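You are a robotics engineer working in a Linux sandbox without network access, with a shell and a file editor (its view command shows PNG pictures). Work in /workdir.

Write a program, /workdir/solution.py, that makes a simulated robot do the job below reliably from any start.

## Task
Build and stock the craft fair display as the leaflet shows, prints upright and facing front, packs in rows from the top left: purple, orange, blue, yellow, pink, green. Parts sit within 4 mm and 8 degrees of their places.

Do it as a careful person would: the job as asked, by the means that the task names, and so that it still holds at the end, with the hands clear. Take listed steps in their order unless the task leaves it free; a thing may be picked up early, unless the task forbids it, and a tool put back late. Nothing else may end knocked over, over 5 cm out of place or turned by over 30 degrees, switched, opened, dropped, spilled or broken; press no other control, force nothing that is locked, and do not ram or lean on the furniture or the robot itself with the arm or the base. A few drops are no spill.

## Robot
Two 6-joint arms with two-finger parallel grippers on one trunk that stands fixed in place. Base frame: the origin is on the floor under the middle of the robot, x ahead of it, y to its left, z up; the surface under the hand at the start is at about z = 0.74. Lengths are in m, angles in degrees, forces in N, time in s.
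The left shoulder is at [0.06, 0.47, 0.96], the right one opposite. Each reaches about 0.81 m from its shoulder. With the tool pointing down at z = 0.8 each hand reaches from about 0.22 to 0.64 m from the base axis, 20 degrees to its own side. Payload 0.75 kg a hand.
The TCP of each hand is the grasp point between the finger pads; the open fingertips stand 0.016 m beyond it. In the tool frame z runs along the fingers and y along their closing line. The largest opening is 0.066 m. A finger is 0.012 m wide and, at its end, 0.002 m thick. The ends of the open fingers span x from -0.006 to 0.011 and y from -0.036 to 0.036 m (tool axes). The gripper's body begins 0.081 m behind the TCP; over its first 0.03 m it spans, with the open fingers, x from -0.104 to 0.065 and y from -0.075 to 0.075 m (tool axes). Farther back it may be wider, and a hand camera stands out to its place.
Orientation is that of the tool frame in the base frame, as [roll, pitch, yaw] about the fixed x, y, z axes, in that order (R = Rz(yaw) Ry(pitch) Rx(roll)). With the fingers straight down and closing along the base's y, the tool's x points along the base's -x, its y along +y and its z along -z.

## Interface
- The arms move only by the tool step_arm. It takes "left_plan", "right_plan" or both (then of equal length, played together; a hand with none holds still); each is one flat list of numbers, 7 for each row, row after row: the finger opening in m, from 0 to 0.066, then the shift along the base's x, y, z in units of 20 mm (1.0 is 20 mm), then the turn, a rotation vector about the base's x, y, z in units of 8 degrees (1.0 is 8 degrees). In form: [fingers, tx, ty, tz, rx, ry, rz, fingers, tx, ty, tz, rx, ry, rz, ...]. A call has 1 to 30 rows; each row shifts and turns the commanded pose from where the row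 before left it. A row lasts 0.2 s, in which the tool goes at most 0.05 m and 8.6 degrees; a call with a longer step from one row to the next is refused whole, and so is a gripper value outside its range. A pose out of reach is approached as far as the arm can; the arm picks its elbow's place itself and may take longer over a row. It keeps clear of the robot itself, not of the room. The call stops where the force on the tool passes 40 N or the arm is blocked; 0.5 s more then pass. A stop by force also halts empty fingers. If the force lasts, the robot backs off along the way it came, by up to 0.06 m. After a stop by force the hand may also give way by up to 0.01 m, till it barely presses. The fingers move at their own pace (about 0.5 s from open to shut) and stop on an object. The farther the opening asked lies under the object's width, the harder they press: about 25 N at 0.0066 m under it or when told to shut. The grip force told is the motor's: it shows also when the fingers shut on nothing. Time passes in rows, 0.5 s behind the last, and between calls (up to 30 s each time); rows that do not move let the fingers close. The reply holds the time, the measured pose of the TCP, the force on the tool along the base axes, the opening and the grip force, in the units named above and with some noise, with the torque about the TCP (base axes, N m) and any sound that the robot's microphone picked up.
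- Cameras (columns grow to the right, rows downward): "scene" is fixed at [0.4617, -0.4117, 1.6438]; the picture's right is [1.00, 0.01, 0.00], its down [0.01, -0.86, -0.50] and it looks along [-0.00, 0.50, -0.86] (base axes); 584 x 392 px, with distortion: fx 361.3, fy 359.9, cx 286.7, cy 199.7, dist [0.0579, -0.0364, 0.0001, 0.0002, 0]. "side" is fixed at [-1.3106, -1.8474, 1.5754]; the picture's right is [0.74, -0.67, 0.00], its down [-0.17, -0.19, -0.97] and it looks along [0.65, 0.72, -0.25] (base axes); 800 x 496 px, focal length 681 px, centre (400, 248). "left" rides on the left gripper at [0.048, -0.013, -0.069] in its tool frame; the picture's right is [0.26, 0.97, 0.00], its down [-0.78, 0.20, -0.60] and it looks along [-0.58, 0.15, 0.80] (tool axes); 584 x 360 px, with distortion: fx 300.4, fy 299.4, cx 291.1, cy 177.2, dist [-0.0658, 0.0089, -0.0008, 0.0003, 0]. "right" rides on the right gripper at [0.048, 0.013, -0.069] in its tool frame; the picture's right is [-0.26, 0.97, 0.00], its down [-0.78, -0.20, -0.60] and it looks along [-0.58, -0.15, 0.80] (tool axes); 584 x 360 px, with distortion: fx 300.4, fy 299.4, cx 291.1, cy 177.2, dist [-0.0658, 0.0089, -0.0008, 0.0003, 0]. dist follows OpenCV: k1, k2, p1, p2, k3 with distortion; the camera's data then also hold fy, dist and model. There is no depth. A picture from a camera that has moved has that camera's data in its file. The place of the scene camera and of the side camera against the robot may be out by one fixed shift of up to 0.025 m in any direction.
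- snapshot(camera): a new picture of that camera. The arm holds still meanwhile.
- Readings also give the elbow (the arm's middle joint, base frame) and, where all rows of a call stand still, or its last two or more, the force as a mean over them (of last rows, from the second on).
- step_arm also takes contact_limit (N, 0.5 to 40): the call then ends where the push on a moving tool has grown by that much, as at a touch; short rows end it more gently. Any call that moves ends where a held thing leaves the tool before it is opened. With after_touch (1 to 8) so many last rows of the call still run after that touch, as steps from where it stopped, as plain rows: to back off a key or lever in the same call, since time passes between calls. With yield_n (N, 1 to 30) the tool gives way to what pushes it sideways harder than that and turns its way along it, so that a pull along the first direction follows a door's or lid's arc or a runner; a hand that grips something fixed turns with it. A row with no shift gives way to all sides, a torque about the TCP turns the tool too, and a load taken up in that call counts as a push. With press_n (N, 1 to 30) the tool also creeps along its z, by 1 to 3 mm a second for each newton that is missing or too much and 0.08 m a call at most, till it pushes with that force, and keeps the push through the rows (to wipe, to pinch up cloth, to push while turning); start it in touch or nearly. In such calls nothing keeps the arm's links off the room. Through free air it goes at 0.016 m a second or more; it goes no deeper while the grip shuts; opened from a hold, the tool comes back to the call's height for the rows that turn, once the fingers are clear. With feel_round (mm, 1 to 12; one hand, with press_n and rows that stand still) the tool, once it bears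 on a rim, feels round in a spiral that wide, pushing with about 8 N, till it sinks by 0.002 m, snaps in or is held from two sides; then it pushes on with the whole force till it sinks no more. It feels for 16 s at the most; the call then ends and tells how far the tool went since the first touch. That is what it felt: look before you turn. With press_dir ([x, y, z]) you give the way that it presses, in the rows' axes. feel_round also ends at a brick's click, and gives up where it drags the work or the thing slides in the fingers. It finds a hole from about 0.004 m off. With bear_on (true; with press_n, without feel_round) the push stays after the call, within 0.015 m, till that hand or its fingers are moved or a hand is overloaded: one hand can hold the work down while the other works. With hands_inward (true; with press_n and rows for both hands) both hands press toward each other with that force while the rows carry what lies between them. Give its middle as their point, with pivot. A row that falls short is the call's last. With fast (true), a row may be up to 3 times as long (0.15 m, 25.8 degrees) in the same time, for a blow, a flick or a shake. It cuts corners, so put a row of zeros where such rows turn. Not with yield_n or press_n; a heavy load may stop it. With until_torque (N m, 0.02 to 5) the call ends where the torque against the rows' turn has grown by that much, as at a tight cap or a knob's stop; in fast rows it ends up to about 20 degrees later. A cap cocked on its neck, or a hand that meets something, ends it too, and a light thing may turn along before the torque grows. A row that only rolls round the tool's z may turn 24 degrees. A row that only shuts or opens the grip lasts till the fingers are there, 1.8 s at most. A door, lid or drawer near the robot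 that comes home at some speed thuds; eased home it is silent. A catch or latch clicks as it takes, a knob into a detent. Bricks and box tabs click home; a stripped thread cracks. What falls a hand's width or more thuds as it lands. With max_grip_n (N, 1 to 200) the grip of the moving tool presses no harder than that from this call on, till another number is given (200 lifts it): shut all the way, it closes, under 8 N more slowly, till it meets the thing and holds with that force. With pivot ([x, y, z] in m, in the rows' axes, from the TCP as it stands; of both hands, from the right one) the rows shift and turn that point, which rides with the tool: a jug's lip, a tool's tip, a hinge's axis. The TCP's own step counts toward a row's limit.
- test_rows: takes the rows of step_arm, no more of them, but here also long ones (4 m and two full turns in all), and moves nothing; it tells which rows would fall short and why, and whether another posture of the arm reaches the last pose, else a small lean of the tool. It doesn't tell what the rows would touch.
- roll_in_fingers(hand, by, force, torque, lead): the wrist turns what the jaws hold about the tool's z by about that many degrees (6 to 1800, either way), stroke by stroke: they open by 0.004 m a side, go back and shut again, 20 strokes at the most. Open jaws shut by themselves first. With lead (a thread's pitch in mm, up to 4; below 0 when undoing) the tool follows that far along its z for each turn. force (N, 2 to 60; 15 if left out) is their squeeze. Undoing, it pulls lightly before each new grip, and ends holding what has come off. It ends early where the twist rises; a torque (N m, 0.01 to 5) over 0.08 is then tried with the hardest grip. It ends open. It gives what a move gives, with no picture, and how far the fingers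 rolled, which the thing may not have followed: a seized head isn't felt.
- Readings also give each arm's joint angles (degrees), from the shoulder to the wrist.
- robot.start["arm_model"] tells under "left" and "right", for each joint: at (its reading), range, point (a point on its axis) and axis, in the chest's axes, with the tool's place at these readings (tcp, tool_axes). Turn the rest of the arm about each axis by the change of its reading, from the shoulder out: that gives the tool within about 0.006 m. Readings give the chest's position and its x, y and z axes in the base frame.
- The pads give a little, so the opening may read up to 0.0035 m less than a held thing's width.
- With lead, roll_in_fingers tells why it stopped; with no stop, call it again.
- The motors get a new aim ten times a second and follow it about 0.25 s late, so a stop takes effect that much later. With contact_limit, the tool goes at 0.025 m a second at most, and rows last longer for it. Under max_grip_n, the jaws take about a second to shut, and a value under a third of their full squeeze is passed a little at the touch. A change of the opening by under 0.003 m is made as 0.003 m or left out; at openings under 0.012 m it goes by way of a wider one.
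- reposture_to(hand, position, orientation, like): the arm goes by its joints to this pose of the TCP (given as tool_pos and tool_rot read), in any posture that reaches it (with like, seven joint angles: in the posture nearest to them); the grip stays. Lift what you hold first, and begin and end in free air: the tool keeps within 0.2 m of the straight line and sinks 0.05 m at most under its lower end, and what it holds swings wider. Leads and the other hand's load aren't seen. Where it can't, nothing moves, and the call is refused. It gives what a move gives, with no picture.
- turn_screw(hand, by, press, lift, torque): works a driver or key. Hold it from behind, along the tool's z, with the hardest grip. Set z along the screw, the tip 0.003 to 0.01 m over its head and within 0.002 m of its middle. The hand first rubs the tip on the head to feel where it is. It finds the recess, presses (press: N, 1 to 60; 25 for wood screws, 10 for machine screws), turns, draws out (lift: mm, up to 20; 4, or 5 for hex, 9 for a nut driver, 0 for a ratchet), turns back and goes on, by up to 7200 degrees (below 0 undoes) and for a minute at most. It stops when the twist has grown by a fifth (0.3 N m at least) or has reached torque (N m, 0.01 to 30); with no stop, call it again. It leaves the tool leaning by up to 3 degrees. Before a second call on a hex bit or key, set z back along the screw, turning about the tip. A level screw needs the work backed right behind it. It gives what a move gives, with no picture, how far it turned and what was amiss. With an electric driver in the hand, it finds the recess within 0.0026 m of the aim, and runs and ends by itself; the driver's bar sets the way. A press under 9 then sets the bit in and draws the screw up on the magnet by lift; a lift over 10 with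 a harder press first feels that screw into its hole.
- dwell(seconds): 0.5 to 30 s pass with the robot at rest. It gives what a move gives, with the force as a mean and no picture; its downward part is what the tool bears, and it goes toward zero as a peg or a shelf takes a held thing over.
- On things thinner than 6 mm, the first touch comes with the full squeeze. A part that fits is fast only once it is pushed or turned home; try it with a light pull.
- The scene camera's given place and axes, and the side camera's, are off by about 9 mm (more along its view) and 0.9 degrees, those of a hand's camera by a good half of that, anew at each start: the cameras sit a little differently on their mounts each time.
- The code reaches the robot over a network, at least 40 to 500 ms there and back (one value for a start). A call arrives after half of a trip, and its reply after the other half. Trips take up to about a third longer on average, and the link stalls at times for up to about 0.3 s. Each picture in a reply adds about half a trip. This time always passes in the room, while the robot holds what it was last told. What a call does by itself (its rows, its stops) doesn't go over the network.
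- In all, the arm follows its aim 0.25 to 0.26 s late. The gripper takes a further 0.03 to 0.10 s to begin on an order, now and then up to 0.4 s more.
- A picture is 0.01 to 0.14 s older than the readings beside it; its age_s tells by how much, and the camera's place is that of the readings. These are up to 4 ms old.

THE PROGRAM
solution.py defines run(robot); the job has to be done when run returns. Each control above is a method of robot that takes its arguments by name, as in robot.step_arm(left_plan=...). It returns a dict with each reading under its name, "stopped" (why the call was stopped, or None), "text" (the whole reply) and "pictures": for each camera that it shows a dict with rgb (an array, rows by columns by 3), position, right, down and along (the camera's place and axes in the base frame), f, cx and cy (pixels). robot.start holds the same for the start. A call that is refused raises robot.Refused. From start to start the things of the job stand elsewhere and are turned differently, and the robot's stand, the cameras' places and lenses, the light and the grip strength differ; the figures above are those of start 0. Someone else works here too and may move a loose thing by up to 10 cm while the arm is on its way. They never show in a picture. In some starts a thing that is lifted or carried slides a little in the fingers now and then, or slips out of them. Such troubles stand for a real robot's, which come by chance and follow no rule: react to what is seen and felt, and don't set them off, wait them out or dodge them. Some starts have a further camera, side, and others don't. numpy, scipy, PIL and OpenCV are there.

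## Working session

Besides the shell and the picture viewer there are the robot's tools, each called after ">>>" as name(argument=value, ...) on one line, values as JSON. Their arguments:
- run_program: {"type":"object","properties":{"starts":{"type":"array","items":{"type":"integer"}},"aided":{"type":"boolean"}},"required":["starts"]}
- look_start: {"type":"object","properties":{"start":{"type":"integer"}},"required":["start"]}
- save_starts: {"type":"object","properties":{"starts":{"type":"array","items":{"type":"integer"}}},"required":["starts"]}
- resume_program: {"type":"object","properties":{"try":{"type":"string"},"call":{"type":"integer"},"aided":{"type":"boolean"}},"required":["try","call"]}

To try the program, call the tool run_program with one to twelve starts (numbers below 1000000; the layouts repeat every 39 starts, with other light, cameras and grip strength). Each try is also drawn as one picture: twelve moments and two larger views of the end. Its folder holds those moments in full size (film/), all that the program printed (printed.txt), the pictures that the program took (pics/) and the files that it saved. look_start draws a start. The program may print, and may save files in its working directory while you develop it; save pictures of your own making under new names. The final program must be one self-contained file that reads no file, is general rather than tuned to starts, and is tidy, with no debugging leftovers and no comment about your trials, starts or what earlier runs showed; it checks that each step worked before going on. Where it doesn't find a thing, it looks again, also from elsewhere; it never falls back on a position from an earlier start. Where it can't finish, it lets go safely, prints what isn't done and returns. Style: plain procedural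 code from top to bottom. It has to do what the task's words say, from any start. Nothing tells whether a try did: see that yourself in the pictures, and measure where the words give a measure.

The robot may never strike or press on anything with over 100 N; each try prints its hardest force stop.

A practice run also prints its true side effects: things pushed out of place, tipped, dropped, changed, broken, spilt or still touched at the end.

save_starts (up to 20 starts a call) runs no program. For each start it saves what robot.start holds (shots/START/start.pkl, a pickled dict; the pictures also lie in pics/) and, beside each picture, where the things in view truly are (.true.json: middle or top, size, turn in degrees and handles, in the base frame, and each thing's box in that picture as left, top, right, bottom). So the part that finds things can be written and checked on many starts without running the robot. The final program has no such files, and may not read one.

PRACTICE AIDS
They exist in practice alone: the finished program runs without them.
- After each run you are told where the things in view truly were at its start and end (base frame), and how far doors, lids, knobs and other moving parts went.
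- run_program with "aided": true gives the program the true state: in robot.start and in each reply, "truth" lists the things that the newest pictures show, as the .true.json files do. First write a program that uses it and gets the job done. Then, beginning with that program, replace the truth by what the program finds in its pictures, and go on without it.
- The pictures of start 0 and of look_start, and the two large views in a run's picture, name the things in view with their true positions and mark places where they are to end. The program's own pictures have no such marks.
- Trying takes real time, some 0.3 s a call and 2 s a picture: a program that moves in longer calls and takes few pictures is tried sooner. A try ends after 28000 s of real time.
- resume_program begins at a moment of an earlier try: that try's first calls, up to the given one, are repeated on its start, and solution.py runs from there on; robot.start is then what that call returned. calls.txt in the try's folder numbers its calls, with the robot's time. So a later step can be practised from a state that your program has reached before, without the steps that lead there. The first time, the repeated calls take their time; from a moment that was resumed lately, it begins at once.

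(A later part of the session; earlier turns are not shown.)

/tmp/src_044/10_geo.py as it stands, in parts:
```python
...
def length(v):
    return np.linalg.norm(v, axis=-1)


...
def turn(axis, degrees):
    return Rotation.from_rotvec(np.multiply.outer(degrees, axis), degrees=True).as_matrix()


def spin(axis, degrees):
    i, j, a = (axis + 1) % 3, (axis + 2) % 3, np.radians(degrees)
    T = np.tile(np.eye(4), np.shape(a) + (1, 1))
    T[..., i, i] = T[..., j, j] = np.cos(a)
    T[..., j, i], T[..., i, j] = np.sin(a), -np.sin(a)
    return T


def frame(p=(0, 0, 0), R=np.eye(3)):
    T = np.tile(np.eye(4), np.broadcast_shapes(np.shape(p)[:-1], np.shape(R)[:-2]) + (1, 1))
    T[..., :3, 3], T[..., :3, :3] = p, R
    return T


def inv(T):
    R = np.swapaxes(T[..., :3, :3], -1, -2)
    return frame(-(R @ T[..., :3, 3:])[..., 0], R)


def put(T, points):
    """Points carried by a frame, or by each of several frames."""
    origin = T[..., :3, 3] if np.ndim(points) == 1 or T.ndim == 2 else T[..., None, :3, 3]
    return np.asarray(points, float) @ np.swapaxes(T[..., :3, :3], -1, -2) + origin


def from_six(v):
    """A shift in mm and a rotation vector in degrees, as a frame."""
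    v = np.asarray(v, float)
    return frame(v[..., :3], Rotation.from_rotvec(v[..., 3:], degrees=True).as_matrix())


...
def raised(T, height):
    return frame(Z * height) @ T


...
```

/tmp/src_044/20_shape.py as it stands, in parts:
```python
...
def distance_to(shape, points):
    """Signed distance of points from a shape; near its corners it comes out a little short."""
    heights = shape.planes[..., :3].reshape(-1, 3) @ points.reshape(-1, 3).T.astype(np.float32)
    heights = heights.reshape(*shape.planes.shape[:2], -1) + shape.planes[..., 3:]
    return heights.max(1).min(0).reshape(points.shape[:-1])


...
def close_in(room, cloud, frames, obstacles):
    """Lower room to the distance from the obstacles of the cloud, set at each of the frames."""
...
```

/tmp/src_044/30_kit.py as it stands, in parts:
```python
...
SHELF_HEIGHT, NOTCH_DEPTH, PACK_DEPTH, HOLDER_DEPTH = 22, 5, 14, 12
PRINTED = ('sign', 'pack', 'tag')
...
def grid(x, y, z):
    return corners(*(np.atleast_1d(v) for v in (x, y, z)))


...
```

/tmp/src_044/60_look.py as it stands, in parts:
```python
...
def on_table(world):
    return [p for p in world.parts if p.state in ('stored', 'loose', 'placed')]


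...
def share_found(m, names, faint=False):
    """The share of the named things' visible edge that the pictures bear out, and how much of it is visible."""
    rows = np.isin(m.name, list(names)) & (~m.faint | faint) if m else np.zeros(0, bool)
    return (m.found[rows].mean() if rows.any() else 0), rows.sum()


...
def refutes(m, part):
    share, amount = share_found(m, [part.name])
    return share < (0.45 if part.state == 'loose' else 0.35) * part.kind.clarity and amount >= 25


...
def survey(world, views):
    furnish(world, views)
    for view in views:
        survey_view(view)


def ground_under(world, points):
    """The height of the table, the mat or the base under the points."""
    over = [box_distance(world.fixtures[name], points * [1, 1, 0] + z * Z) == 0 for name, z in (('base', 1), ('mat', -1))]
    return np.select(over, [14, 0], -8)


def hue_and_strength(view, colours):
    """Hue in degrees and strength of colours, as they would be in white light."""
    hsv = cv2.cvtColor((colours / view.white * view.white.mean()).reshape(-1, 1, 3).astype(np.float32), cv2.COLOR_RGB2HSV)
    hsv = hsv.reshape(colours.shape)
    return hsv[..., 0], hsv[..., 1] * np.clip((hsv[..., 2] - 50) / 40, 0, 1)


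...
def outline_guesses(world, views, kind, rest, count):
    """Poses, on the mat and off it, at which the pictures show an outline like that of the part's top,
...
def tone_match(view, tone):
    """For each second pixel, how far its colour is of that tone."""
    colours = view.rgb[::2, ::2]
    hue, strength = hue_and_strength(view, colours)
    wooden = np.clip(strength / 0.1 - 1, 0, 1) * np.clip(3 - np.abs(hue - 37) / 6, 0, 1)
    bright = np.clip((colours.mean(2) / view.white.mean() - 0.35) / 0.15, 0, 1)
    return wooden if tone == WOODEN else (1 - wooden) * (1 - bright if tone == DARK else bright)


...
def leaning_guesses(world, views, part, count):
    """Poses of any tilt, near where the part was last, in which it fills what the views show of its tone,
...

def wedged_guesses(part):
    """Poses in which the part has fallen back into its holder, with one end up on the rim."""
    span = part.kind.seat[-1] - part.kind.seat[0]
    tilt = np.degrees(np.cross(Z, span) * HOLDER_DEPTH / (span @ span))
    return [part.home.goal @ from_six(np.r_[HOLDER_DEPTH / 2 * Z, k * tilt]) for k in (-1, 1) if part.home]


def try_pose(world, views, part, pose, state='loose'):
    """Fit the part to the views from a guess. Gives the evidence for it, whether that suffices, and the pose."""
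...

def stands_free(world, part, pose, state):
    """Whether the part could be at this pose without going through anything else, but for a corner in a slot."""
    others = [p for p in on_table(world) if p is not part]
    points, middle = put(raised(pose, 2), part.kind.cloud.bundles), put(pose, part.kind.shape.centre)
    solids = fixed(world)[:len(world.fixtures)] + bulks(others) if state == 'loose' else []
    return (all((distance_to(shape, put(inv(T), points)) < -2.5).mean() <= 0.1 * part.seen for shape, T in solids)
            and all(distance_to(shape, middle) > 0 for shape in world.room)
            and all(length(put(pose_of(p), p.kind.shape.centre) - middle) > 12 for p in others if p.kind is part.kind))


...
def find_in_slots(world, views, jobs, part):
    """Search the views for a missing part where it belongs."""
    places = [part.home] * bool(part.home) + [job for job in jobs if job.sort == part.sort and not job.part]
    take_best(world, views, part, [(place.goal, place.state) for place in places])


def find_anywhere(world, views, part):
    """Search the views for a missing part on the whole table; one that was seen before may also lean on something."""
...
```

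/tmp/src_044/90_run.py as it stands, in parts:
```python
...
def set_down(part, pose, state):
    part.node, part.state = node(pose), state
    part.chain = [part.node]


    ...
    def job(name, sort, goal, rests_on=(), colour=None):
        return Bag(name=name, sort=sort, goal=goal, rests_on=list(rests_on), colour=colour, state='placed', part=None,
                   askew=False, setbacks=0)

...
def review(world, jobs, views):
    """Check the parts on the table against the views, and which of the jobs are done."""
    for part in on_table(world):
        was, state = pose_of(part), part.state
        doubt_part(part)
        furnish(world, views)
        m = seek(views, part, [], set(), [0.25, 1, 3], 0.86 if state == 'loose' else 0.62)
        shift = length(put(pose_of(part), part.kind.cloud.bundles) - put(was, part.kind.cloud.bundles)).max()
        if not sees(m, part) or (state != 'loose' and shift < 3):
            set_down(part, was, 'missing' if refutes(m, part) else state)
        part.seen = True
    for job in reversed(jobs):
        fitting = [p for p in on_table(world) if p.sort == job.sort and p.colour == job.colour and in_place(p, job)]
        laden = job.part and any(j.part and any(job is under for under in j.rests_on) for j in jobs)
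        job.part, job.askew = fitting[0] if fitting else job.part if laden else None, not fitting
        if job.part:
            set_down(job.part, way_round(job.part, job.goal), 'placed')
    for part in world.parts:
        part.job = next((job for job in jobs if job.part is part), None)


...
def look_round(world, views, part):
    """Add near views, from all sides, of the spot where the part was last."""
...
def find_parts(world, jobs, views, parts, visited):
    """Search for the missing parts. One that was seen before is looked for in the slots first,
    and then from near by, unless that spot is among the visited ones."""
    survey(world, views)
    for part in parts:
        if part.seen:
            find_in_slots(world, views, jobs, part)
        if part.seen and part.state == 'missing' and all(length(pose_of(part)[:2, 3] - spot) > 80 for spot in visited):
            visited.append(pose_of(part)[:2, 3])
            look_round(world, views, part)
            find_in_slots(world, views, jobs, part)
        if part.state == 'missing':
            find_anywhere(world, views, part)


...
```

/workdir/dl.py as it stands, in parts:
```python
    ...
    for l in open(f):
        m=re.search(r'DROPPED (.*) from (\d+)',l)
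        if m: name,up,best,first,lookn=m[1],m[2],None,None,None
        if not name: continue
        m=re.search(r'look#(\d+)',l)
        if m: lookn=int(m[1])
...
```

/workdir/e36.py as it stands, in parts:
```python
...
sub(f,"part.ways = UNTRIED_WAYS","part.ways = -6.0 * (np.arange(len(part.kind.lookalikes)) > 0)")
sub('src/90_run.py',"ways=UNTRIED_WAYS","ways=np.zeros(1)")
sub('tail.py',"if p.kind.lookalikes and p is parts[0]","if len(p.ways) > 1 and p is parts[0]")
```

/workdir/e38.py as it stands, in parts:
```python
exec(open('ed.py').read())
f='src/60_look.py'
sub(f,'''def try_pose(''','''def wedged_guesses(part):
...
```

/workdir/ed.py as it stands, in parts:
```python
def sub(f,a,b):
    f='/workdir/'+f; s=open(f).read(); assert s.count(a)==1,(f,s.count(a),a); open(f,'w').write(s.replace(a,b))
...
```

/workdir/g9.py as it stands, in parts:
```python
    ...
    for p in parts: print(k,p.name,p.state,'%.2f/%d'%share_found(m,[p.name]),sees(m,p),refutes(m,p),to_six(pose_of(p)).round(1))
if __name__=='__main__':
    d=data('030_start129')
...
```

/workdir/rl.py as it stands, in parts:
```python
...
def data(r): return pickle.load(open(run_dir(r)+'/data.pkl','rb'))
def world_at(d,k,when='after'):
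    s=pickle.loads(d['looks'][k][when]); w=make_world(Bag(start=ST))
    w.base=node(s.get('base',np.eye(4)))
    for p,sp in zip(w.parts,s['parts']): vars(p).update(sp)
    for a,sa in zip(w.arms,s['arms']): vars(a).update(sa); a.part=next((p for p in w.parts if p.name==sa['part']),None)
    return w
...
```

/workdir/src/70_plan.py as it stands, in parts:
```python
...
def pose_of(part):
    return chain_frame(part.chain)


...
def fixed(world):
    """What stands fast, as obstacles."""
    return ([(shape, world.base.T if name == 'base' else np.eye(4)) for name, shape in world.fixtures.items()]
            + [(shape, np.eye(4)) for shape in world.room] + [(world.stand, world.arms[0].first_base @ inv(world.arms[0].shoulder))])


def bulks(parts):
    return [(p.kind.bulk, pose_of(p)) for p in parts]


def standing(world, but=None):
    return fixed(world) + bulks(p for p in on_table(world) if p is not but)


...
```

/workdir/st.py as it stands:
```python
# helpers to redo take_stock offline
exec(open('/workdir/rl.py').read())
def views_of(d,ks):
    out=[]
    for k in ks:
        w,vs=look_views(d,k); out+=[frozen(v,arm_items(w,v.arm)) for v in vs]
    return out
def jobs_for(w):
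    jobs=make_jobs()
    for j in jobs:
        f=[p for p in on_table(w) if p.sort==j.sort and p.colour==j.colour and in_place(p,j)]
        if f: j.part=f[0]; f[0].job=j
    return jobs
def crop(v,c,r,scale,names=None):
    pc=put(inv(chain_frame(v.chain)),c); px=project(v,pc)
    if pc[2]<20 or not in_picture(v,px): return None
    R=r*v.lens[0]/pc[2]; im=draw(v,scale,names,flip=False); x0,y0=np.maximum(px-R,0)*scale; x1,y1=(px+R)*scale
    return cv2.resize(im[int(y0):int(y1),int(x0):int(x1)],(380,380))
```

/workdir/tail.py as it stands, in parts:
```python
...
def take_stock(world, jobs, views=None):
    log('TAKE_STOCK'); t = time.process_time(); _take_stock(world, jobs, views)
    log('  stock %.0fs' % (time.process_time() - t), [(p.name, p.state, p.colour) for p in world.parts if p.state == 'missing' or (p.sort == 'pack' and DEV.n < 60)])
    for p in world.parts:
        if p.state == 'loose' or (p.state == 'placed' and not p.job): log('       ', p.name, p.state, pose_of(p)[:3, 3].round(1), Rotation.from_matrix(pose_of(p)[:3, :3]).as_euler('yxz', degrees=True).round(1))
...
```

```bash
cd /workdir && cat > bench.py <<'EOF'
import re
exec(open('st.py').read())
np.set_printoptions(precision=0,suppress=True,linewidth=200)
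def cases(pat):
    for f in sorted(glob.glob(f'runs/{pat}*/log.txt')):
        name=None
        for l in open(f):
            m=re.search(r'DROPPED (.*) from (\d+)',l)
            if m: name,ks,rounds,on=m[1],[],None,False
            if not name: continue
            if 'TAKE_STOCK' in l: on=True
            if 'LOOK_ROUND' in l and rounds is None: rounds=len(ks)
            m=re.search(r'look#(\d+)',l)
            if m and on: ks.append(int(m[1]))
            if on and '  stock ' in l:
                yield f.split('/')[1],name,ks,rounds; name=None
def toppled_guesses(world, part):
    out = []
    for way, offset in itertools.product((-1, 1), np.arange(-42, 43, 7)):
        poses = part.home.goal @ frame(offset * X) @ spin(1, way * np.arange(55, 126, 5)) @ frame(-part.kind.shape.centre)
        points = put(poses, part.kind.cloud.bundles.reshape(-1, 3))
        floor = np.where(np.abs(points[..., 0] - part.home.goal[0, 3]) < 11, 14, ground_under(world, points))
        lifts = (floor - points[..., 2]).max(1)
        out.append(raised(poses[lifts.argmin()], lifts.min()))
    return out
def setup(r,name,ks):
    d=data(r); views=views_of(d,ks); w=world_at(d,ks[0],'before'); w.arms=world_at(d,ks[-1]).arms
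    p=next(p for p in w.parts if p.name==name); set_down(p,pose_of(p),'missing'); survey(w,views); return w,views,p
def lows(w,p,pose):
    pts=put(pose,p.kind.cloud.bundles.reshape(-1,3)); h=pts[:,2]-ground_under(w,pts)
    others=[q for q in on_table(w) if q is not p]
    ds=np.array([distance_to(s,put(inv(T),pts)) for s,T in fixed(w)[:len(w.fixtures)]+bulks(others)])
    return np.percentile(h,10),ds.min()
def full_try(w,views,p,pose,state):
    global fit
    keep={}; f0=fit
    def f(*a,**k): keep['m']=f0(*a,**k); return keep['m']
    fit=f
    try: r=try_pose(w,views,p,pose,state)
    finally: fit=f0
    return r+(share_found(keep['m'],[p.name]),)
def one(c):
    r,name,ks,rounds=c; w,views,p=setup(r,name,ks[:12]); res={}
    fam={'slot':[(p.home.goal,'stored')],'wedge':[(T,'loose') for T in wedged_guesses(p)],
         'topple':[(T,'loose') for T in toppled_guesses(w,p)] if p.sort in PRINTED else [],
         'outline':[(T,'loose') for rest in sum(p.kind.rests,[]) for T in outline_guesses(w,views,p.kind,rest,3)],
         'lean':[(T,'loose') for T in leaning_guesses(w,views,p,16)]}
    out=[f'{r} {name} looks {ks[0]}..{ks[:12][-1]} rounds {rounds}']
    for k,g in fam.items():
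        found=[full_try(w,views,p,T,s) for T,s in g if stands_free(w,p,raised(T,13*(s=='loose')),s)]
        found=sorted([f for f in found if stands_free(w,p,f[2],f[3])],key=lambda f:-f[0]); res[k]=found
        for f in [f for f in found if f[1]][:1] or found[:1]:
            T=f[2]; out.append('   %-7s ev %5.0f %s %.2f/%d c %s n %s z %s low %.1f gap %.1f'%(k,f[0],'ok' if f[1] else '--',*f[4],put(T,p.kind.shape.centre)-p.home.goal[:3,3]*[1,1,0],100*T[:3,p.kind.shape.half.argmin()],100*T[:3,2],*lows(w,p,T)))
    pickle.dump(res,open(f'/tmp/bench/{r}_{name}.pkl','wb'))
    return '\n'.join(out)
if __name__=='__main__' and sys.argv[0].endswith('bench.py'):
    os.makedirs('/tmp/bench',exist_ok=True)
    cs=list(cases(sys.argv[1])); cs=[c for c in cs if eval(sys.argv[2])]
    from multiprocessing import Pool
    with Pool(2) as P:
        for s in P.imap(one,cs): print(s,flush=True)
EOF
time OMP_NUM_THREADS=1 python bench.py 044 '(c[0][-2:],c[1]) in [("43","pack 3"),("46","sign"),("48","sign"),("50","sign"),("49","pack 3"),("50","pack 2"),("41","pack 5"),("51","side 1")]'
```

```text
044_start41 pack 5 looks 55..59 rounds None
   slot    ev    22 ok 0.69/55 c [-1. -0. 33.] n [100.  -1.   3.] z [ -3.  -0. 100.] low 2.2 gap -6.3
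   wedge   ev     9 -- 0.94/18 c [-3.  7. 44.] n [100.  -1.   9.] z [-9. 12. 99.] low 16.3 gap -4.4
   topple  ev    14 ok 0.77/44 c [-26.   8.  12.] n [-31. -20.  93.] z [-95.   9. -30.] low 4.9 gap -3.0
   outline ev    20 ok 0.92/26 c [-235.  709.    0.] n [ -9.  -1. 100.] z [  -1. -100.   -1.] low -2.0 gap -3.3
   lean    ev    11 -- 1.00/17 c [-3. 11. 44.] n [100.   0.   8.] z [   8.   -1. -100.] low 17.5 gap -0.5
044_start43 pack 3 looks 27..38 rounds 4
   slot    ev  -201 -- 0.18/562 c [ 0.  0. 33.] n [100.  -0.   3.] z [ -3.   1. 100.] low 2.6 gap -6.4
   wedge   ev  -137 -- 0.02/215 c [-5.  0. 37.] n [97.  1. 24.] z [-24.  14.  96.] low 10.9 gap -6.4
   topple  ev   219 ok 0.93/303 c [-33.  -0.  10.] n [-26.  -0.  97.] z [-97.  -1. -26.] low 3.9 gap 0.3
   outline ev    79 -- 0.65/299 c [-33.  -0.  11.] n [-30.  -9.  95.] z [   5. -100.   -8.] low 3.8 gap -2.1
   lean    ev   -17 -- 0.40/215 c [227. -37.  17.] n [-74.   4. -67.] z [-67.  10.  74.] low 4.7 gap -0.2
044_start46 sign looks 9..18 rounds 5
   slot    ev  -340 -- 0.33/356 c [-1.  0. 34.] n [100.   1.   3.] z [ -3.   1. 100.] low 5.9 gap -7.8
   wedge   ev   -37 -- 0.03/59 c [-13.  -3.  27.] n [97. -3. 25.] z [-25.  -8.  96.] low -0.7 gap -6.5
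   topple  ev    52 ok 0.77/381 c [28.  1. 23.] n [ 27.  -3. -96.] z [96. -0. 27.] low 15.0 gap -6.0
   outline ev    30 ok 0.86/111 c [-293. -349.   -8.] n [ -5.  -1. 100.] z [-100.    0.   -5.] low -9.0 gap -3.8
   lean    ev   -75 -- 0.44/541 c [ 41. -27.  48.] n [-73.  -1. -68.] z [ 68.   3. -73.] low 32.8 gap 6.0
044_start48 sign looks 8..17 rounds 4
   slot    ev  -304 -- 0.30/398 c [ 1. -2. 34.] n [100.  -1.  -4.] z [  4.  -5. 100.] low 6.1 gap -7.8
   wedge   ev  -178 -- 0.25/266 c [ 4. -1. 36.] n [100.  -6.   7.] z [ -7.   3. 100.] low 8.1 gap -7.1
   topple  ev   227 ok 0.94/264 c [23. -2. 12.] n [-43.   0. -90.] z [ 90.  -5. -43.] low 3.2 gap -0.1
   outline ev   140 ok 0.83/266 c [23. -1. 11.] n [-41.  -0. -91.] z [ 91.  -4. -41.] low 2.6 gap -1.0
   lean    ev   223 ok 0.92/266 c [23. -2. 12.] n [-43.   0. -90.] z [ 90.  -5. -43.] low 3.1 gap -0.1
044_start49 pack 3 looks 67..77 rounds 4
   slot    ev  -195 -- 0.19/594 c [-2. -1. 33.] n [100.  -0.   2.] z [ -2.  -3. 100.] low 2.9 gap -6.8
   wedge   ev   -80 -- 0.32/412 c [14.  0. 41.] n [ 94.  22. -25.] z [ 28. -12.  95.] low 14.3 gap -4.6
   topple  ev   -35 -- 0.24/122 c [28.  9.  3.] n [19.  7. 98.] z [-98.  -1.  19.] low -2.2 gap -5.2
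   outline ev    -4 -- 0.70/33 c [-189. -198.   -7.] n [  3.  -1. 100.] z [  -0. -100.   -1.] low -0.7 gap -1.8
   lean    ev    15 ok 0.75/24 c [  67. -166.  155.] n [   0.    1. -100.] z [-90.  44.   0.] low 160.3 gap 88.2
044_start50 sign looks 8..17 rounds 5
   slot    ev  -189 -- 0.51/331 c [ 0.  1. 34.] n [100.  -0.  -3.] z [  3.   1. 100.] low 5.6 gap -7.6
   topple  ev   307 ok 1.00/323 c [40. -0.  6.] n [-39.   0. -92.] z [ 92.   1. -39.] low -0.1 gap -1.1
   outline ev   127 ok 0.95/317 c [38. -1. -1.] n [17.  0. 99.] z [ 99.   0. -17.] low -0.0 gap -4.2
   lean    ev   307 ok 1.00/322 c [40. -0.  6.] n [-39.   0. -92.] z [ 92.   1. -39.] low -0.1 gap -1.1
044_start50 pack 2 looks 75..78 rounds None
   slot    ev    12 ok 0.93/14 c [-1.  0. 33.] n [100.   0.   2.] z [ -2.   0. 100.] low 2.0 gap -6.2
   wedge   ev     0 -- 0.00/0 c [-1.  7. 38.] n [100.   0.   1.] z [-1. 22. 98.] low 11.2 gap -6.8
   topple  ev    40 ok 0.93/81 c [31.  0. 13.] n [-29.   1. -96.] z [ 96.   0. -29.] low 3.5 gap 2.1
   outline ev    18 ok 0.79/33 c [52. -1.  5.] n [  4.   5. 100.] z [-100.   -0.    4.] low 2.7 gap 0.4
   lean    ev    -2 -- 0.31/13 c [31.  3. 30.] n [-92.  36. -15.] z [-13.   9.  99.] low 0.6 gap -1.9
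044_start51 side 1 looks 64..67 rounds None
   slot    ev    16 -- 0.53/103 c [ 3.  0. 83.] n [ -1. 100.   1.] z [  4.  -1. 100.] low 12.7 gap -6.7
   wedge   ev    47 ok 0.96/71 c [ 2. -0. 90.] n [ -1. 100.   0.] z [10.  0. 99.] low 18.4 gap -6.7
   outline ev    -2 -- 0.72/39 c [ 161. -258.   -7.] n [   1.   -4. -100.] z [ -1. 100.  -4.] low -1.2 gap -5.0
   lean    ev    20 ok 0.72/79 c [107.  24.  84.] n [ 34. -94.  -8.] z [14. -4. 99.] low 17.2 gap -4.3
real	0m57.503s
user	1m46.792s
sys	0m1.404s
```

```bash
cd /workdir && for s in 46 48 50; do echo == $s; grep -v "play n" runs/044_start$s/log.txt | sed -n '/DROPPED sign/,/RESULT sign/p' | grep -E "sign|SLIDE|SETBACK|stock|STOP|TEXT" | cut -c1-170 | head -40; done; OMP_NUM_THREADS=1 python rl.py 044_start49 '[71,72,73,74,75,76]' 3 0.9
```

```text
== 46
  70.7 DROPPED sign from 80.25940621010415
  72.1    the sign has slipped out
  83.7 LOOK_ROUND sign real 282
 103.5   stock 29s [('pack 1', 'stored', 'purple'), ('pack 2', 'stored', 'green'), ('pack 3', 'stored', 'yellow'), ('pack 4', 'stored', 'orange'), ('pack 5', 'stored', 'p
 103.5         sign loose [-175.4  -38.9   -8. ] [-91.    0.8  -0.4]
 167.3   stock 31s []
 167.3         sign loose [-175.4  -38.9   -8. ] [-91.    0.8  -0.4]
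 199.5   stock 5s []
 199.5         sign loose [-176.2  -38.9   -9.7] [-91.4  -0.3  -0.1]
 216.0   stock 10s []
 216.0         sign loose [-176.1  -38.9  -10.4] [-90.6   0.   -0.2]
 232.8   stock 6s []
 232.8         sign loose [-175.8  -38.9  -10.3] [-89.9  -0.1  -0.1]
 245.4   stock 6s []
 245.4         sign loose [-176.1  -38.9  -10.4] [-90.1  -0.2  -0.1]
 264.9   stock 9s []
 264.9         sign loose [-175.9  -38.9   -9.3] [-90.1  -0.6  -0.1]
 264.9 RESULT sign False
== 48
  69.7 DROPPED sign from 15.216507243563957
  71.1    the sign has slipped out
  78.8 LOOK_ROUND sign real 302
 102.8   stock 30s [('pack 1', 'stored', 'purple'), ('pack 2', 'stored', 'green'), ('pack 3', 'stored', 'yellow'), ('pack 4', 'stored', 'orange'), ('pack 5', 'stored', 'p
 102.8         sign loose [ 77.5 287.1  26.3] [115.    0.3  -1.5]
 102.8 SLIDE sign left cost 3.7 shift [-80.   2.  37.] tool [-0.12  0.07 -0.99] real 433
 138.0        sign loose 0.60/97 at [ 79.1 286.9  28.2 148.1  -2.1  97.9] moved [ -2.4  -0.2   0.7  -3.1  -2.4 178.9] [-10.  -4.]
 138.0 SETBACK in slide the sign is not seen where it was
 147.5   stock 6s [('pack 1', 'stored', 'purple'), ('pack 2', 'stored', 'green'), ('pack 3', 'stored', 'yellow'), ('pack 4', 'stored', 'orange'), ('pack 5', 'stored', 'pi
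 147.5         sign loose [ 77.8 288.1  26.6] [115.8  -0.   -2.1]
 147.5 SLIDE sign left cost 3.5 shift [-45. -26.  21.] tool [-0.12 -0.06 -0.99] real 493
 158.1        REFUTED sign loose 0.29/93
 158.1        sign loose 0.29/93 at [ 77.8 288.1  26.6   2.1 115.8  -1.4] moved [0. 0. 0. 0. 0. 0.] [-10.  -4.]
 158.1 SETBACK in slide the sign is not seen where it was
 166.1   stock 4s []
 166.1         sign loose [ 77.2 283.7  26.7] [115.1   0.8  -1.4]
 166.1 SLIDE sign left cost 4.2 shift [-45. -27.  20.] tool [-0.17 -0.1  -0.98] real 534
 176.1        REFUTED sign loose 0.19/90
 176.1        sign loose 0.19/90 at [ 77.2 283.7  26.7   1.9 115.1  -0.1] moved [0. 0. 0. 0. 0. 0.] [-10.  -4.]
 176.1 SETBACK in slide the sign is not seen where it was
 189.1   stock 6s []
 189.1         sign loose [ 78.8 286.4  24.4] [114.6   1.7  -0.5]
 189.1 SLIDE sign left cost 3.5 shift [-80.  -0.  37.] tool [-0.06 -0.07 -1.  ] real 578
 201.4        sign loose 0.91/155 at [ 77.8 287.8  25.8   2.2 115.5  -2. ] moved [-0.8  1.5 -1.5  2.7  0.9 -1.1] [-23.  -3.]
 223.0        REFUTED sign loose 0.24/55
 226.3        REFUTED sign loose 0.28/57
 228.9        REFUTED sign loose 0.44/39
 231.7 LOOK_ROUND sign real 654
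 270.3   stock 35s []
 270.3         sign loose [127.8 305.5  17.4] [-89.3  -0.1  -4.6]
 270.3 PICK_UP sign left cost 20.2 lean0 sink7 w64 p[11  0 32] a[-0.87  0.5   0.  ] c[0.5  0.87 0.  ] real 755
 300.7        sign loose 0.91/66 at [128.  305.1  17.3  -3.3 -89.9  -3.7] moved [-0.2 -0.3 -0.2  0.2 -0.7 -0.4] [  0. -44.]
 322.0        sign held 0.97/208 at [ -74.5 -100.7  266.5   46.1  129.5  113.2] moved [-0.2  1.2 -0.1 -0.1 -0.1  0.4] slip [ 1.6 -0.  -7.2  0.  -0.4  0.1] [  0. -71.]
 343.2        sign held 0.97/67 at [-81.3 -37.4 267.4 -34.4 134.9  95.3] moved [-0.1  0.6 -1.3  0.   0.1 -0.1] slip [-1.3  0.4 -2.2 -0.1 -0.4 -0.1] [  0. -53.]
 363.8        sign held 0.87/123 at [ 86.  312.1  58.5   0.7  -0.4   0.5] moved [ 0.   1.4  2.5  0.2 -0.   0.3] slip [-1.1  0.2 -3.9 -0.2 -0.  -0.3] [ -9. -37.]
 375.7        sign held 0.87/38 at [ 86.4 310.1   7.2  -3.3   0.5   0. ] moved [-1.2 -2.  -0.6 -3.1  0.9 -0.3] slip [-0.6  0.5 -2.8  0.8 -3.1 -0.1] [-14. -26.]
 378.9        sign held 0.94/131 at [ 85.1 311.1  67.2   0.1   0.4 180. ] moved [  -0.2    1.9    1.4    1.     4.4 -179.7] slip [-1.2  0.1 -3.8  0.1 -0.3 -0.3] [-23. -18
 378.9 SETBACK in put_in the sign is held another way round
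 386.6        sign held 0.94/143 at [  86.9  311.7   55.3    3.8   -1.4 -179.9] moved [  2.6   2.   -0.3  -4.2   0.1 179.7] slip [-3.  -1.1 -2.6  2.6 -0.3 -0.7] [-16. -22
 386.6 SETBACK in put_in the sign is held another way round
== 50
  75.0 DROPPED sign from 37.41455338276998
  76.5    the sign has slipped out
  88.2 LOOK_ROUND sign real 326
 109.6   stock 29s [('pack 1', 'stored', 'purple'), ('pack 2', 'stored', 'green'), ('pack 3', 'stored', 'yellow'), ('pack 4', 'stored', 'orange'), ('pack 5', 'stored', 'p
 109.6         sign loose [ 91.3 309.   -1.4] [ -94.9   -0.1 -179.7]
 143.7   stock 4s [('pack 1', 'stored', 'purple'), ('pack 2', 'stored', 'green'), ('pack 3', 'stored', 'yellow'), ('pack 4', 'stored', 'orange'), ('pack 5', 'stored', 'pi
 143.7         sign loose [ 87.5 308.5  -2.9] [ -90.8    0.1 -179.8]
 156.8   stock 4s [('pack 1', 'stored', 'purple'), ('pack 2', 'stored', 'green'), ('pack 3', 'stored', 'yellow'), ('pack 4', 'stored', 'orange'), ('pack 5', 'stored', 'pi
 156.8         sign loose [ 86.5 310.1  -2.5] [-89.7   0.3 179.9]
 168.1   stock 4s []
 168.1         sign loose [ 89.3 309.8  -3. ] [ -90.8    0.1 -179.8]
 180.1   stock 4s []
 180.1         sign loose [ 88.5 310.9  -3.2] [ -90.3   -0.3 -179.6]
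 192.4   stock 5s []
 192.4         sign loose [ 88.7 309.8  -2.9] [ -90.    -0.6 -179.3]
 204.4   stock 4s []
 204.4         sign loose [ 88.7 311.5  -3.4] [-90.6   0.2 179.8]
 204.4 RESULT sign False
```

View /workdir/v/m.png

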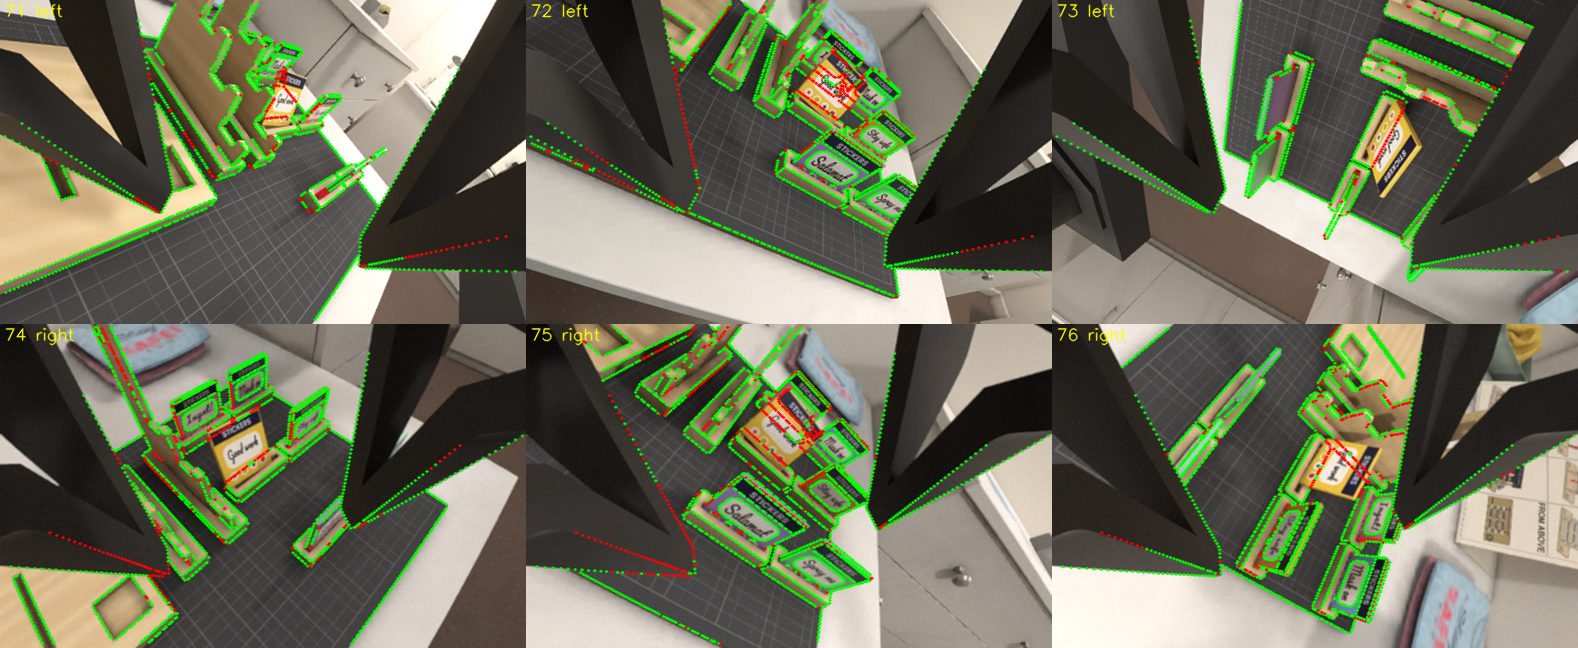

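```bash
cd /workdir && grep -v "play n" runs/044_start48/log.txt | sed -n '/DROPPED sign/,/RESULT sign/p' | grep -B1 -E "sign held" | cut -c1-200 | tail -24; OMP_NUM_THREADS=1 python rl.py 044_start46 '[14,15,16,17,18]' 3 0.9; cp v/m.png v/m1.png
```

```text
 322.0   look#50 n117 0.6s known 0.95/202 r [-0.8 -0.4 -0.4  0.   0.  -0.1] l [ 0.5  0.1  0.1 -0.1 -0.1 -0.1]
 322.0        sign held 0.97/208 at [ -74.5 -100.7  266.5   46.1  129.5  113.2] moved [-0.2  1.2 -0.1 -0.1 -0.1  0.4] slip [ 1.6 -0.  -7.2  0.  -0.4  0.1] [  0. -71.]
--
 343.2   look#51 n127 0.6s known 0.84/419 l [ 0.1  0.1  0.  -0.1  0.  -0. ] r [-0.7 -0.4 -0.1  0.1 -0.  -0. ]
 343.2        sign held 0.97/67 at [-81.3 -37.4 267.4 -34.4 134.9  95.3] moved [-0.1  0.6 -1.3  0.   0.1 -0.1] slip [-1.3  0.4 -2.2 -0.1 -0.4 -0.1] [  0. -53.]
--
 363.8   look#52 n137 0.7s known 0.97/444 r [-0.3 -0.   0.1 -0.  -0.1 -0.2] l [ 0.1 -0.1 -0.   0.1  0.1  0.1]
 363.8        sign held 0.87/123 at [ 86.  312.1  58.5   0.7  -0.4   0.5] moved [ 0.   1.4  2.5  0.2 -0.   0.3] slip [-1.1  0.2 -3.9 -0.2 -0.  -0.3] [ -9. -37.]
 375.7   look#53 n147 0.6s known 0.98/341 r [-0.2  0.2  0.2 -0.1 -0.  -0.1] l [-0.1 -0.9 -0.5 -0.  -0.1 -0.1]
 375.7        sign held 0.87/38 at [ 86.4 310.1   7.2  -3.3   0.5   0. ] moved [-1.2 -2.  -0.6 -3.1  0.9 -0.3] slip [-0.6  0.5 -2.8  0.8 -3.1 -0.1] [-14. -26.]
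 378.9   look#54 n150 0.7s known 0.97/447 r [-0.7 -0.3  0.2 -0.  -0.  -0.1] l [ 0.2 -0.2 -0.3  0.1  0.1  0. ]
 378.9        sign held 0.94/131 at [ 85.1 311.1  67.2   0.1   0.4 180. ] moved [  -0.2    1.9    1.4    1.     4.4 -179.7] slip [-1.2  0.1 -3.8  0.1 -0.3 -0.3] [-23. -18.]
--
 386.6   look#55 n153 0.8s known 0.97/306 r [-0.5 -0.1 -0.  -0.1 -0.1  0. ] l [-0.1  0.4 -0.4  0.1 -0.   0. ]
 386.6        sign held 0.94/143 at [  86.9  311.7   55.3    3.8   -1.4 -179.9] moved [  2.6   2.   -0.3  -4.2   0.1 179.7] slip [-3.  -1.1 -2.6  2.6 -0.3 -0.7] [-16. -22.]
```

View /workdir/v/m1.png

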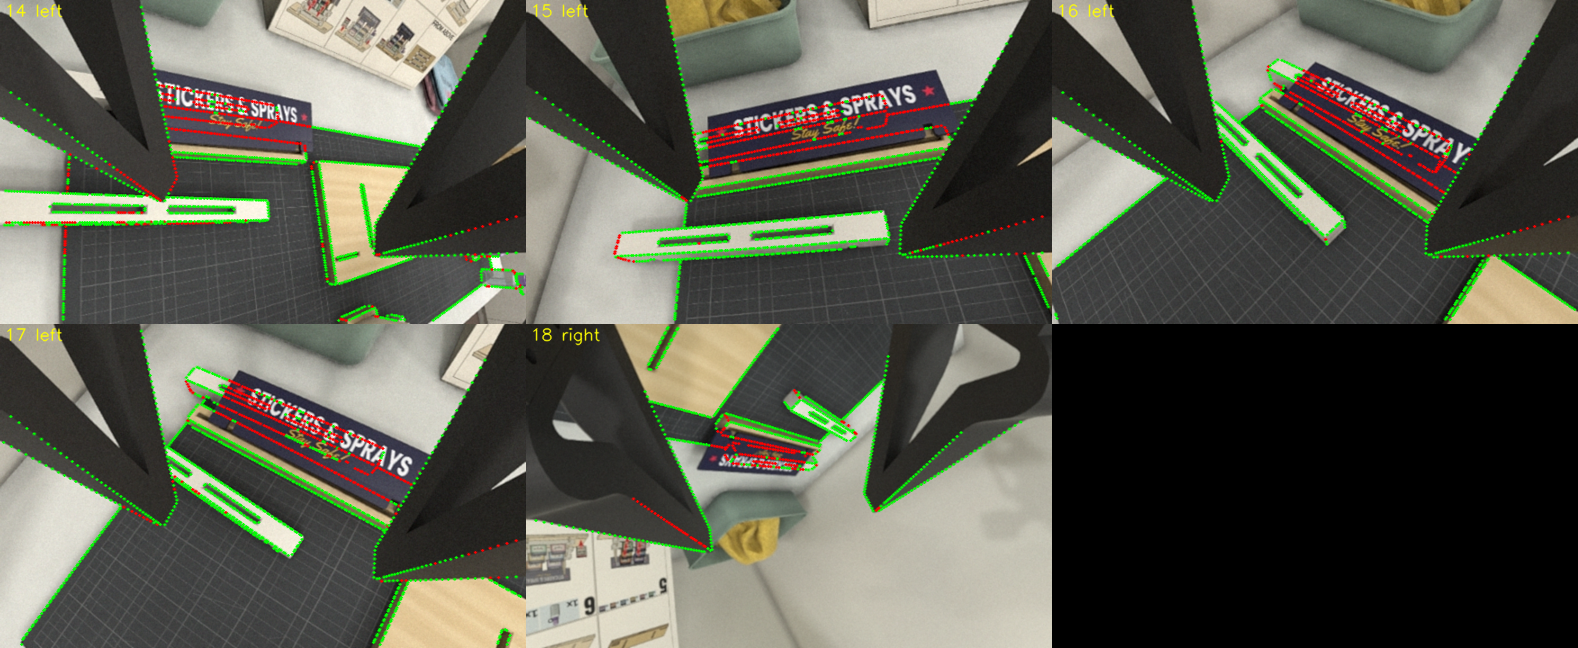

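```bash
cd /workdir && cat > g23.py <<'EOF'
exec(open('bench.py').read())
np.set_printoptions(precision=2)
for s in (40,42,43,45,47,49,51):
    d=data(f'044_start{s}'); ks=list(range(0,4)); w=world_at(d,7); views=views_of(d,range(0,7)); survey(w,views)
    out=[]
    for key in ('side','base','yellow','orange'):
        names=[p.name for p in w.parts if p.colour==key or p.sort==key]+[key]
        H=[];S=[]
        for v in views:
            mask=cv2.erode(np.isin(v.shows,names).astype(np.uint8),np.ones((2,2)))>0
            h,st=hue_and_strength(v,v.rgb[::2,::2]); H+=list(h[mask]); S+=list(st[mask])
        H,S=np.array(H),np.array(S); k=S>(0.15 if key in('side','base') else 0.4)
        if k.sum()>5: out.append(f'{key} h{np.percentile(H[k],[5,50,95]).round()} s{np.percentile(S[k],[5,50,97])}')
    print(s,*out)
EOF
OMP_NUM_THREADS=1 python g23.py; sed -n '/^def standing/,/^$/p;/^def fixed/,/^$/p;/^def bulks/,/^$/p' src/70_plan.py; sed -n '/^def frame/,/^$/p;/^def turn/,/^$/p' src/10_geo.py
```

```text
40 side h[34. 36. 39.] s[0.26 0.37 0.46] base h[36. 38. 41.] s[0.22 0.27 0.33]
42 side h[33. 36. 38.] s[0.26 0.37 0.46] base h[35. 37. 40.] s[0.25 0.29 0.34] yellow h[38. 41. 47.] s[0.49 0.63 0.83] orange h[24. 26. 29.] s[0.44 0.6  0.79]
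43 side h[33. 36. 38.] s[0.24 0.35 0.42] base h[35. 37. 39.] s[0.26 0.29 0.33] yellow h[39. 44. 46.] s[0.47 0.58 0.7 ] orange h[23. 26. 28.] s[0.45 0.57 0.69]
45 side h[34. 36. 39.] s[0.24 0.36 0.43] base h[36. 38. 40.] s[0.27 0.31 0.36]
47 side h[33. 36. 40.] s[0.25 0.37 0.44] base h[35. 37. 40.] s[0.25 0.29 0.34] yellow h[39. 44. 47.] s[0.44 0.58 0.73] orange h[24. 26. 29.] s[0.47 0.57 0.71]
49 side h[33. 36. 39.] s[0.26 0.36 0.43] base h[36. 38. 42.] s[0.23 0.27 0.35]
51 side h[33. 35. 39.] s[0.28 0.35 0.45] base h[35. 37. 39.] s[0.26 0.29 0.33]
def fixed(world):
    """What stands fast, as obstacles."""
    return ([(shape, world.base.T if name == 'base' else np.eye(4)) for name, shape in world.fixtures.items()]
            + [(shape, np.eye(4)) for shape in world.room] + [(world.stand, world.arms[0].first_base @ inv(world.arms[0].shoulder))])

def bulks(parts):
    return [(p.kind.bulk, pose_of(p)) for p in parts]

def standing(world, but=None):
    return fixed(world) + bulks(p for p in on_table(world) if p is not but)

def turn(axis, degrees):
    return Rotation.from_rotvec(np.multiply.outer(degrees, axis), degrees=True).as_matrix()

def frame(p=(0, 0, 0), R=np.eye(3)):
    T = np.tile(np.eye(4), np.broadcast_shapes(np.shape(p)[:-1], np.shape(R)[:-2]) + (1, 1))
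    T[..., :3, 3], T[..., :3, :3] = p, R
    return T
```

```bash
cd /workdir && cat > /tmp/e1.py <<'EOF'
exec(open('/workdir/ed.py').read())
sub('src/60_look.py','''    wooden = np.clip(strength / 0.1 - 1, 0, 1) * np.clip(3 - np.abs(hue - 37) / 6, 0, 1)
''','''    wooden = np.interp(strength, [0.1, 0.2, 0.45, 0.55], [0, 1, 1, 0]) * np.clip(3 - np.abs(hue - 37) / 6, 0, 1)
''')
sub('src/60_look.py','''def wedged_guesses(part):
    """Poses in which the part has fallen back into its holder, with one end up on the rim."""
    span = part.kind.seat[-1] - part.kind.seat[0]
    tilt = np.degrees(np.cross(Z, span) * HOLDER_DEPTH / (span @ span))
    return [part.home.goal @ from_six(np.r_[HOLDER_DEPTH / 2 * Z, k * tilt]) for k in (-1, 1) if part.home]
''','''def fallen_guesses(world, part):
    """Poses in which the part has fallen back on its holder: with one end up on the rim, or toppled from there."""
    span = part.kind.seat[-1] - part.kind.seat[0]
    tilt = np.degrees(np.cross(Z, span) * HOLDER_DEPTH / (span @ span))
    guesses = [part.home.goal @ from_six(np.r_[HOLDER_DEPTH / 2 * Z, k * tilt]) for k in (-1, 1)]
    for way, offset in itertools.product((-1, 1) * (part.sort in PRINTED), range(-42, 43, 7)):
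        tilted = frame(grid(offset, 0, np.arange(-6, 42, 2))[:, None], turn(Y, way * np.arange(45, 136, 5)))
        poses = part.home.goal @ tilted.reshape(-1, 4, 4) @ frame(-part.kind.shape.centre)
        room = np.full(len(poses), 0.1)
        close_in(room, part.kind.cloud, poses, standing(world))
        guesses.append(poses[room.argmax()])
    return guesses
''')
s=open('src/60_look.py').read()
i=s.index('def stands_free')
s=s[:i]+'''def could_be(world, part, pose, state, slack=2):
    """Whether the part could be at this pose, give or take slack in height. A loose one has to rest on something,
    and to go through nothing, but for a corner in a slot."""
    others = [p for p in on_table(world) if p is not part]
    points, middle = put(raised(pose, slack), part.kind.cloud.bundles), put(pose, part.kind.shape.centre)
    gaps = points[..., 2] - ground_under(world, points).clip(None, 0)
    for shape, T in fixed(world)[:len(world.fixtures)] + bulks(others):
        gaps = np.minimum(gaps, distance_to(shape, put(inv(T), points)))
    rests = (gaps < -2.5).mean() <= 0.1 * part.seen and gaps.min() < 6 + 2 * slack
    return ((rests or state != 'loose') and all(distance_to(shape, middle) > 0 for shape in world.room)
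            and all(length(put(pose_of(p), p.kind.shape.centre) - middle) > 12 for p in others if p.kind is part.kind))


def take_best(world, views, part, guesses):
    """Set the missing part down at the guess that the views bear out best, if they bear any out."""
    found = [try_pose(world, views, part, pose, state) for pose, state in guesses if could_be(world, part, pose, state, 15)]
    for _, enough, pose, state in sorted(found, key=lambda f: -f[0]):
        if enough and could_be(world, part, pose, state):
            set_down(part, pose, state)
            if state == 'loose' or len(part.ways) > 1:
                part.ways = -6.0 * (np.arange(len(part.kind.lookalikes)) > 0)
            return survey(world, views)


def find_part(world, views, jobs, part):
    """Search the views for a missing part on the whole table. One that was seen before may also lean on something,
    or be in a slot where it belongs."""
    search, count = (spray_guesses, 2) if part.sort == 'spray' else (outline_guesses, 3)
    for rests in [sum(part.kind.rests, [])] if part.seen else part.kind.rests:
        if part.state == 'missing':
            poses, places = [pose for rest in rests for pose in search(world, views, part.kind, rest, count)], []
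            if part.seen:
                poses += leaning_guesses(world, views, part, 16) + (fallen_guesses(world, part) if part.home else [])
                places = [part.home] * bool(part.home) + [job for job in jobs if job.sort == part.sort and not job.part]
            take_best(world, views, part, [(pose, 'loose') for pose in poses] + [(place.goal, place.state) for place in places])
'''
open('src/60_look.py','w').write(s)
sub('src/90_run.py','''    """Search for the missing parts. One that was seen before is looked for in the slots first,
    and then from near by, unless that spot is among the visited ones."""
    survey(world, views)
    for part in parts:
        if part.seen:
            find_in_slots(world, views, jobs, part)
        if part.seen and part.state == 'missing' and all(length(pose_of(part)[:2, 3] - spot) > 80 for spot in visited):
            visited.append(pose_of(part)[:2, 3])
            look_round(world, views, part)
            find_in_slots(world, views, jobs, part)
        if part.state == 'missing':
            find_anywhere(world, views, part)
''','''    """Search for the missing parts. One that was seen before is looked for from near by, unless that spot has been visited."""
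    survey(world, views)
    for part in parts:
        if part.seen and all(length(pose_of(part)[:2, 3] - spot) > 80 for spot in visited):
            visited.append(pose_of(part)[:2, 3])
            look_round(world, views, part)
        find_part(world, views, jobs, part)
''')
sub('src/90_run.py','''            set_down(part, was, 'missing' if refutes(m, part) else state)
        part.seen = True
''','''            set_down(part, was, 'missing' if refutes(m, part) else state)
        part.seen = True
        if not could_be(world, part, pose_of(part), state):
            set_down(part, was, 'missing')
''')
EOF
python /tmp/e1.py && python - <<'EOF'
s=open('/workdir/bench.py').read()
i,j=s.index('def toppled_guesses'),s.index('def setup')
s=s[:i]+s[j:]
s=s.replace("""'wedge':[(T,'loose') for T in wedged_guesses(p)],
         'topple':[(T,'loose') for T in toppled_guesses(w,p)] if p.sort in PRINTED else [],""","""'fallen':[(T,'loose') for T in fallen_guesses(w,p)],""")
s=s.replace("stands_free(w,p,raised(T,13*(s=='loose')),s)","could_be(w,p,T,s,15)").replace("stands_free","could_be")
open('/workdir/bench.py','w').write(s)
EOF
time OMP_NUM_THREADS=1 python bench.py 044 '(c[0][-2:],c[1]) in [("43","pack 3"),("46","sign"),("48","sign"),("50","sign"),("49","pack 3"),("50","pack 2"),("41","pack 5"),("51","side 1")]'
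```

```text
044_start41 pack 5 looks 55..59 rounds None
   slot    ev    22 ok 0.69/55 c [-1. -0. 33.] n [100.  -1.   3.] z [ -3.  -0. 100.] low 2.2 gap -6.3
   fallen  ev    11 -- 0.70/44 c [-26.   8.  13.] n [-32. -20.  93.] z [-95.   9. -31.] low 5.1 gap -2.8
   outline ev    20 ok 0.92/26 c [-235.  709.    0.] n [ -9.  -1. 100.] z [  -1. -100.   -1.] low -2.0 gap -3.3
   lean    ev    12 -- 0.95/20 c [-6. 10. 45.] n [100.  -0.   1.] z [   1.   -1. -100.] low 18.1 gap 0.2
044_start43 pack 3 looks 27..38 rounds 4
   slot    ev  -201 -- 0.18/562 c [ 0.  0. 33.] n [100.  -0.   3.] z [ -3.   1. 100.] low 2.6 gap -6.4
   fallen  ev   223 ok 0.93/288 c [-33.  -0.  10.] n [-25.  -0.  97.] z [-97.  -1. -25.] low 4.0 gap 0.4
   outline ev    79 -- 0.65/299 c [-33.  -0.  11.] n [-30.  -9.  95.] z [   5. -100.   -8.] low 3.8 gap -2.1
   lean    ev   218 ok 0.93/320 c [-33.  -0.  10.] n [-26.  -0.  97.] z [-97.  -1. -26.] low 3.8 gap 0.2
044_start46 sign looks 9..18 rounds 5
   slot    ev  -340 -- 0.33/356 c [-1.  0. 34.] n [100.   1.   3.] z [ -3.   1. 100.] low 5.9 gap -7.8
   fallen  ev   247 ok 1.00/384 c [ 30. -16.  23.] n [ 17.   0. -99.] z [99.  2. 17.] low 17.8 gap -0.6
   outline ev     7 -- 0.00/75 c [-248.   15.   -2.] n [ -1.   1. 100.] z [-100.    0.   -1.] low -4.0 gap -3.8
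   lean    ev   -89 -- 0.28/523 c [61. -6. 26.] n [82.  2. 57.] z [ 57.   3. -82.] low 9.7 gap 4.4
044_start48 sign looks 8..17 rounds 4
   slot    ev  -304 -- 0.30/398 c [ 1. -2. 34.] n [100.  -1.  -4.] z [  4.  -5. 100.] low 6.1 gap -7.8
   fallen  ev   230 ok 0.93/267 c [23. -2. 12.] n [-43.   0. -90.] z [ 90.  -5. -43.] low 3.2 gap -0.1
   outline ev   140 ok 0.83/266 c [23. -1. 11.] n [-41.  -0. -91.] z [ 91.  -4. -41.] low 2.6 gap -1.0
   lean    ev   227 ok 0.94/265 c [23. -2. 12.] n [-43.   0. -90.] z [ 90.  -5. -43.] low 3.2 gap -0.0
044_start49 pack 3 looks 67..77 rounds 4
   slot    ev  -195 -- 0.19/594 c [-2. -1. 33.] n [100.  -0.   2.] z [ -2.  -3. 100.] low 2.9 gap -6.8
   fallen  ev   -64 -- 0.23/215 c [-31.  -9.   7.] n [-29.   7.  95.] z [-96.  -3. -29.] low 0.5 gap -2.3
   outline ev    -4 -- 0.70/33 c [-189. -198.   -7.] n [  3.  -1. 100.] z [  -0. -100.   -1.] low -0.7 gap -1.8
   lean    ev    27 ok 0.66/152 c [15.  6. 26.] n [-100.    5.    8.] z [ 8. -7. 99.] low -2.6 gap -3.7
044_start50 sign looks 8..17 rounds 5
   slot    ev  -189 -- 0.51/331 c [ 0.  1. 34.] n [100.  -0.  -3.] z [  3.   1. 100.] low 5.6 gap -7.6
   fallen  ev   308 ok 1.00/323 c [40. -0.  6.] n [-39.   0. -92.] z [ 92.   1. -39.] low -0.1 gap -1.1
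   outline ev   127 ok 0.95/317 c [38. -1. -1.] n [17.  0. 99.] z [ 99.   0. -17.] low -0.0 gap -4.2
   lean    ev   309 ok 1.00/321 c [40. -0.  6.] n [-39.   0. -92.] z [ 92.   1. -39.] low -0.1 gap -1.1
044_start50 pack 2 looks 75..78 rounds None
   slot    ev    12 ok 0.93/14 c [-1.  0. 33.] n [100.   0.   2.] z [ -2.   0. 100.] low 2.0 gap -6.2
   fallen  ev    40 ok 0.94/80 c [32. -0. 11.] n [-28.   1. -96.] z [ 96.   1. -28.] low 1.9 gap 0.4
   outline ev    18 ok 0.79/33 c [52. -1.  5.] n [  4.   5. 100.] z [-100.   -0.    4.] low 2.7 gap 0.4
   lean    ev    -1 -- 0.46/26 c [27. -1. 33.] n [-91.  35. -21.] z [-26.  -9.  96.] low 6.3 gap -2.0
044_start51 side 1 looks 64..67 rounds None
   slot    ev    16 -- 0.53/103 c [ 3.  0. 83.] n [ -1. 100.   1.] z [  4.  -1. 100.] low 12.7 gap -6.7
   fallen  ev    47 ok 0.96/71 c [ 2. -0. 90.] n [ -1. 100.   0.] z [10.  0. 99.] low 18.4 gap -6.7
   outline ev    -2 -- 0.72/39 c [ 161. -258.   -7.] n [   1.   -4. -100.] z [ -1. 100.  -4.] low -1.2 gap -5.0
   lean    ev    22 ok 0.76/37 c [113.  25.  74.] n [-33.  94.   6.] z [94. 33. -8.] low 11.6 gap -5.7
real	0m52.732s
user	1m37.854s
sys	0m1.296s
```

```bash
cd /workdir && (OMP_NUM_THREADS=1 python bench.py 04 'True' > /tmp/bench.txt 2>&1 &) ; OMP_NUM_THREADS=1 python rl.py 044_start48 '[52,53,54]' 2 1.2
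```

```text
(no output)
```

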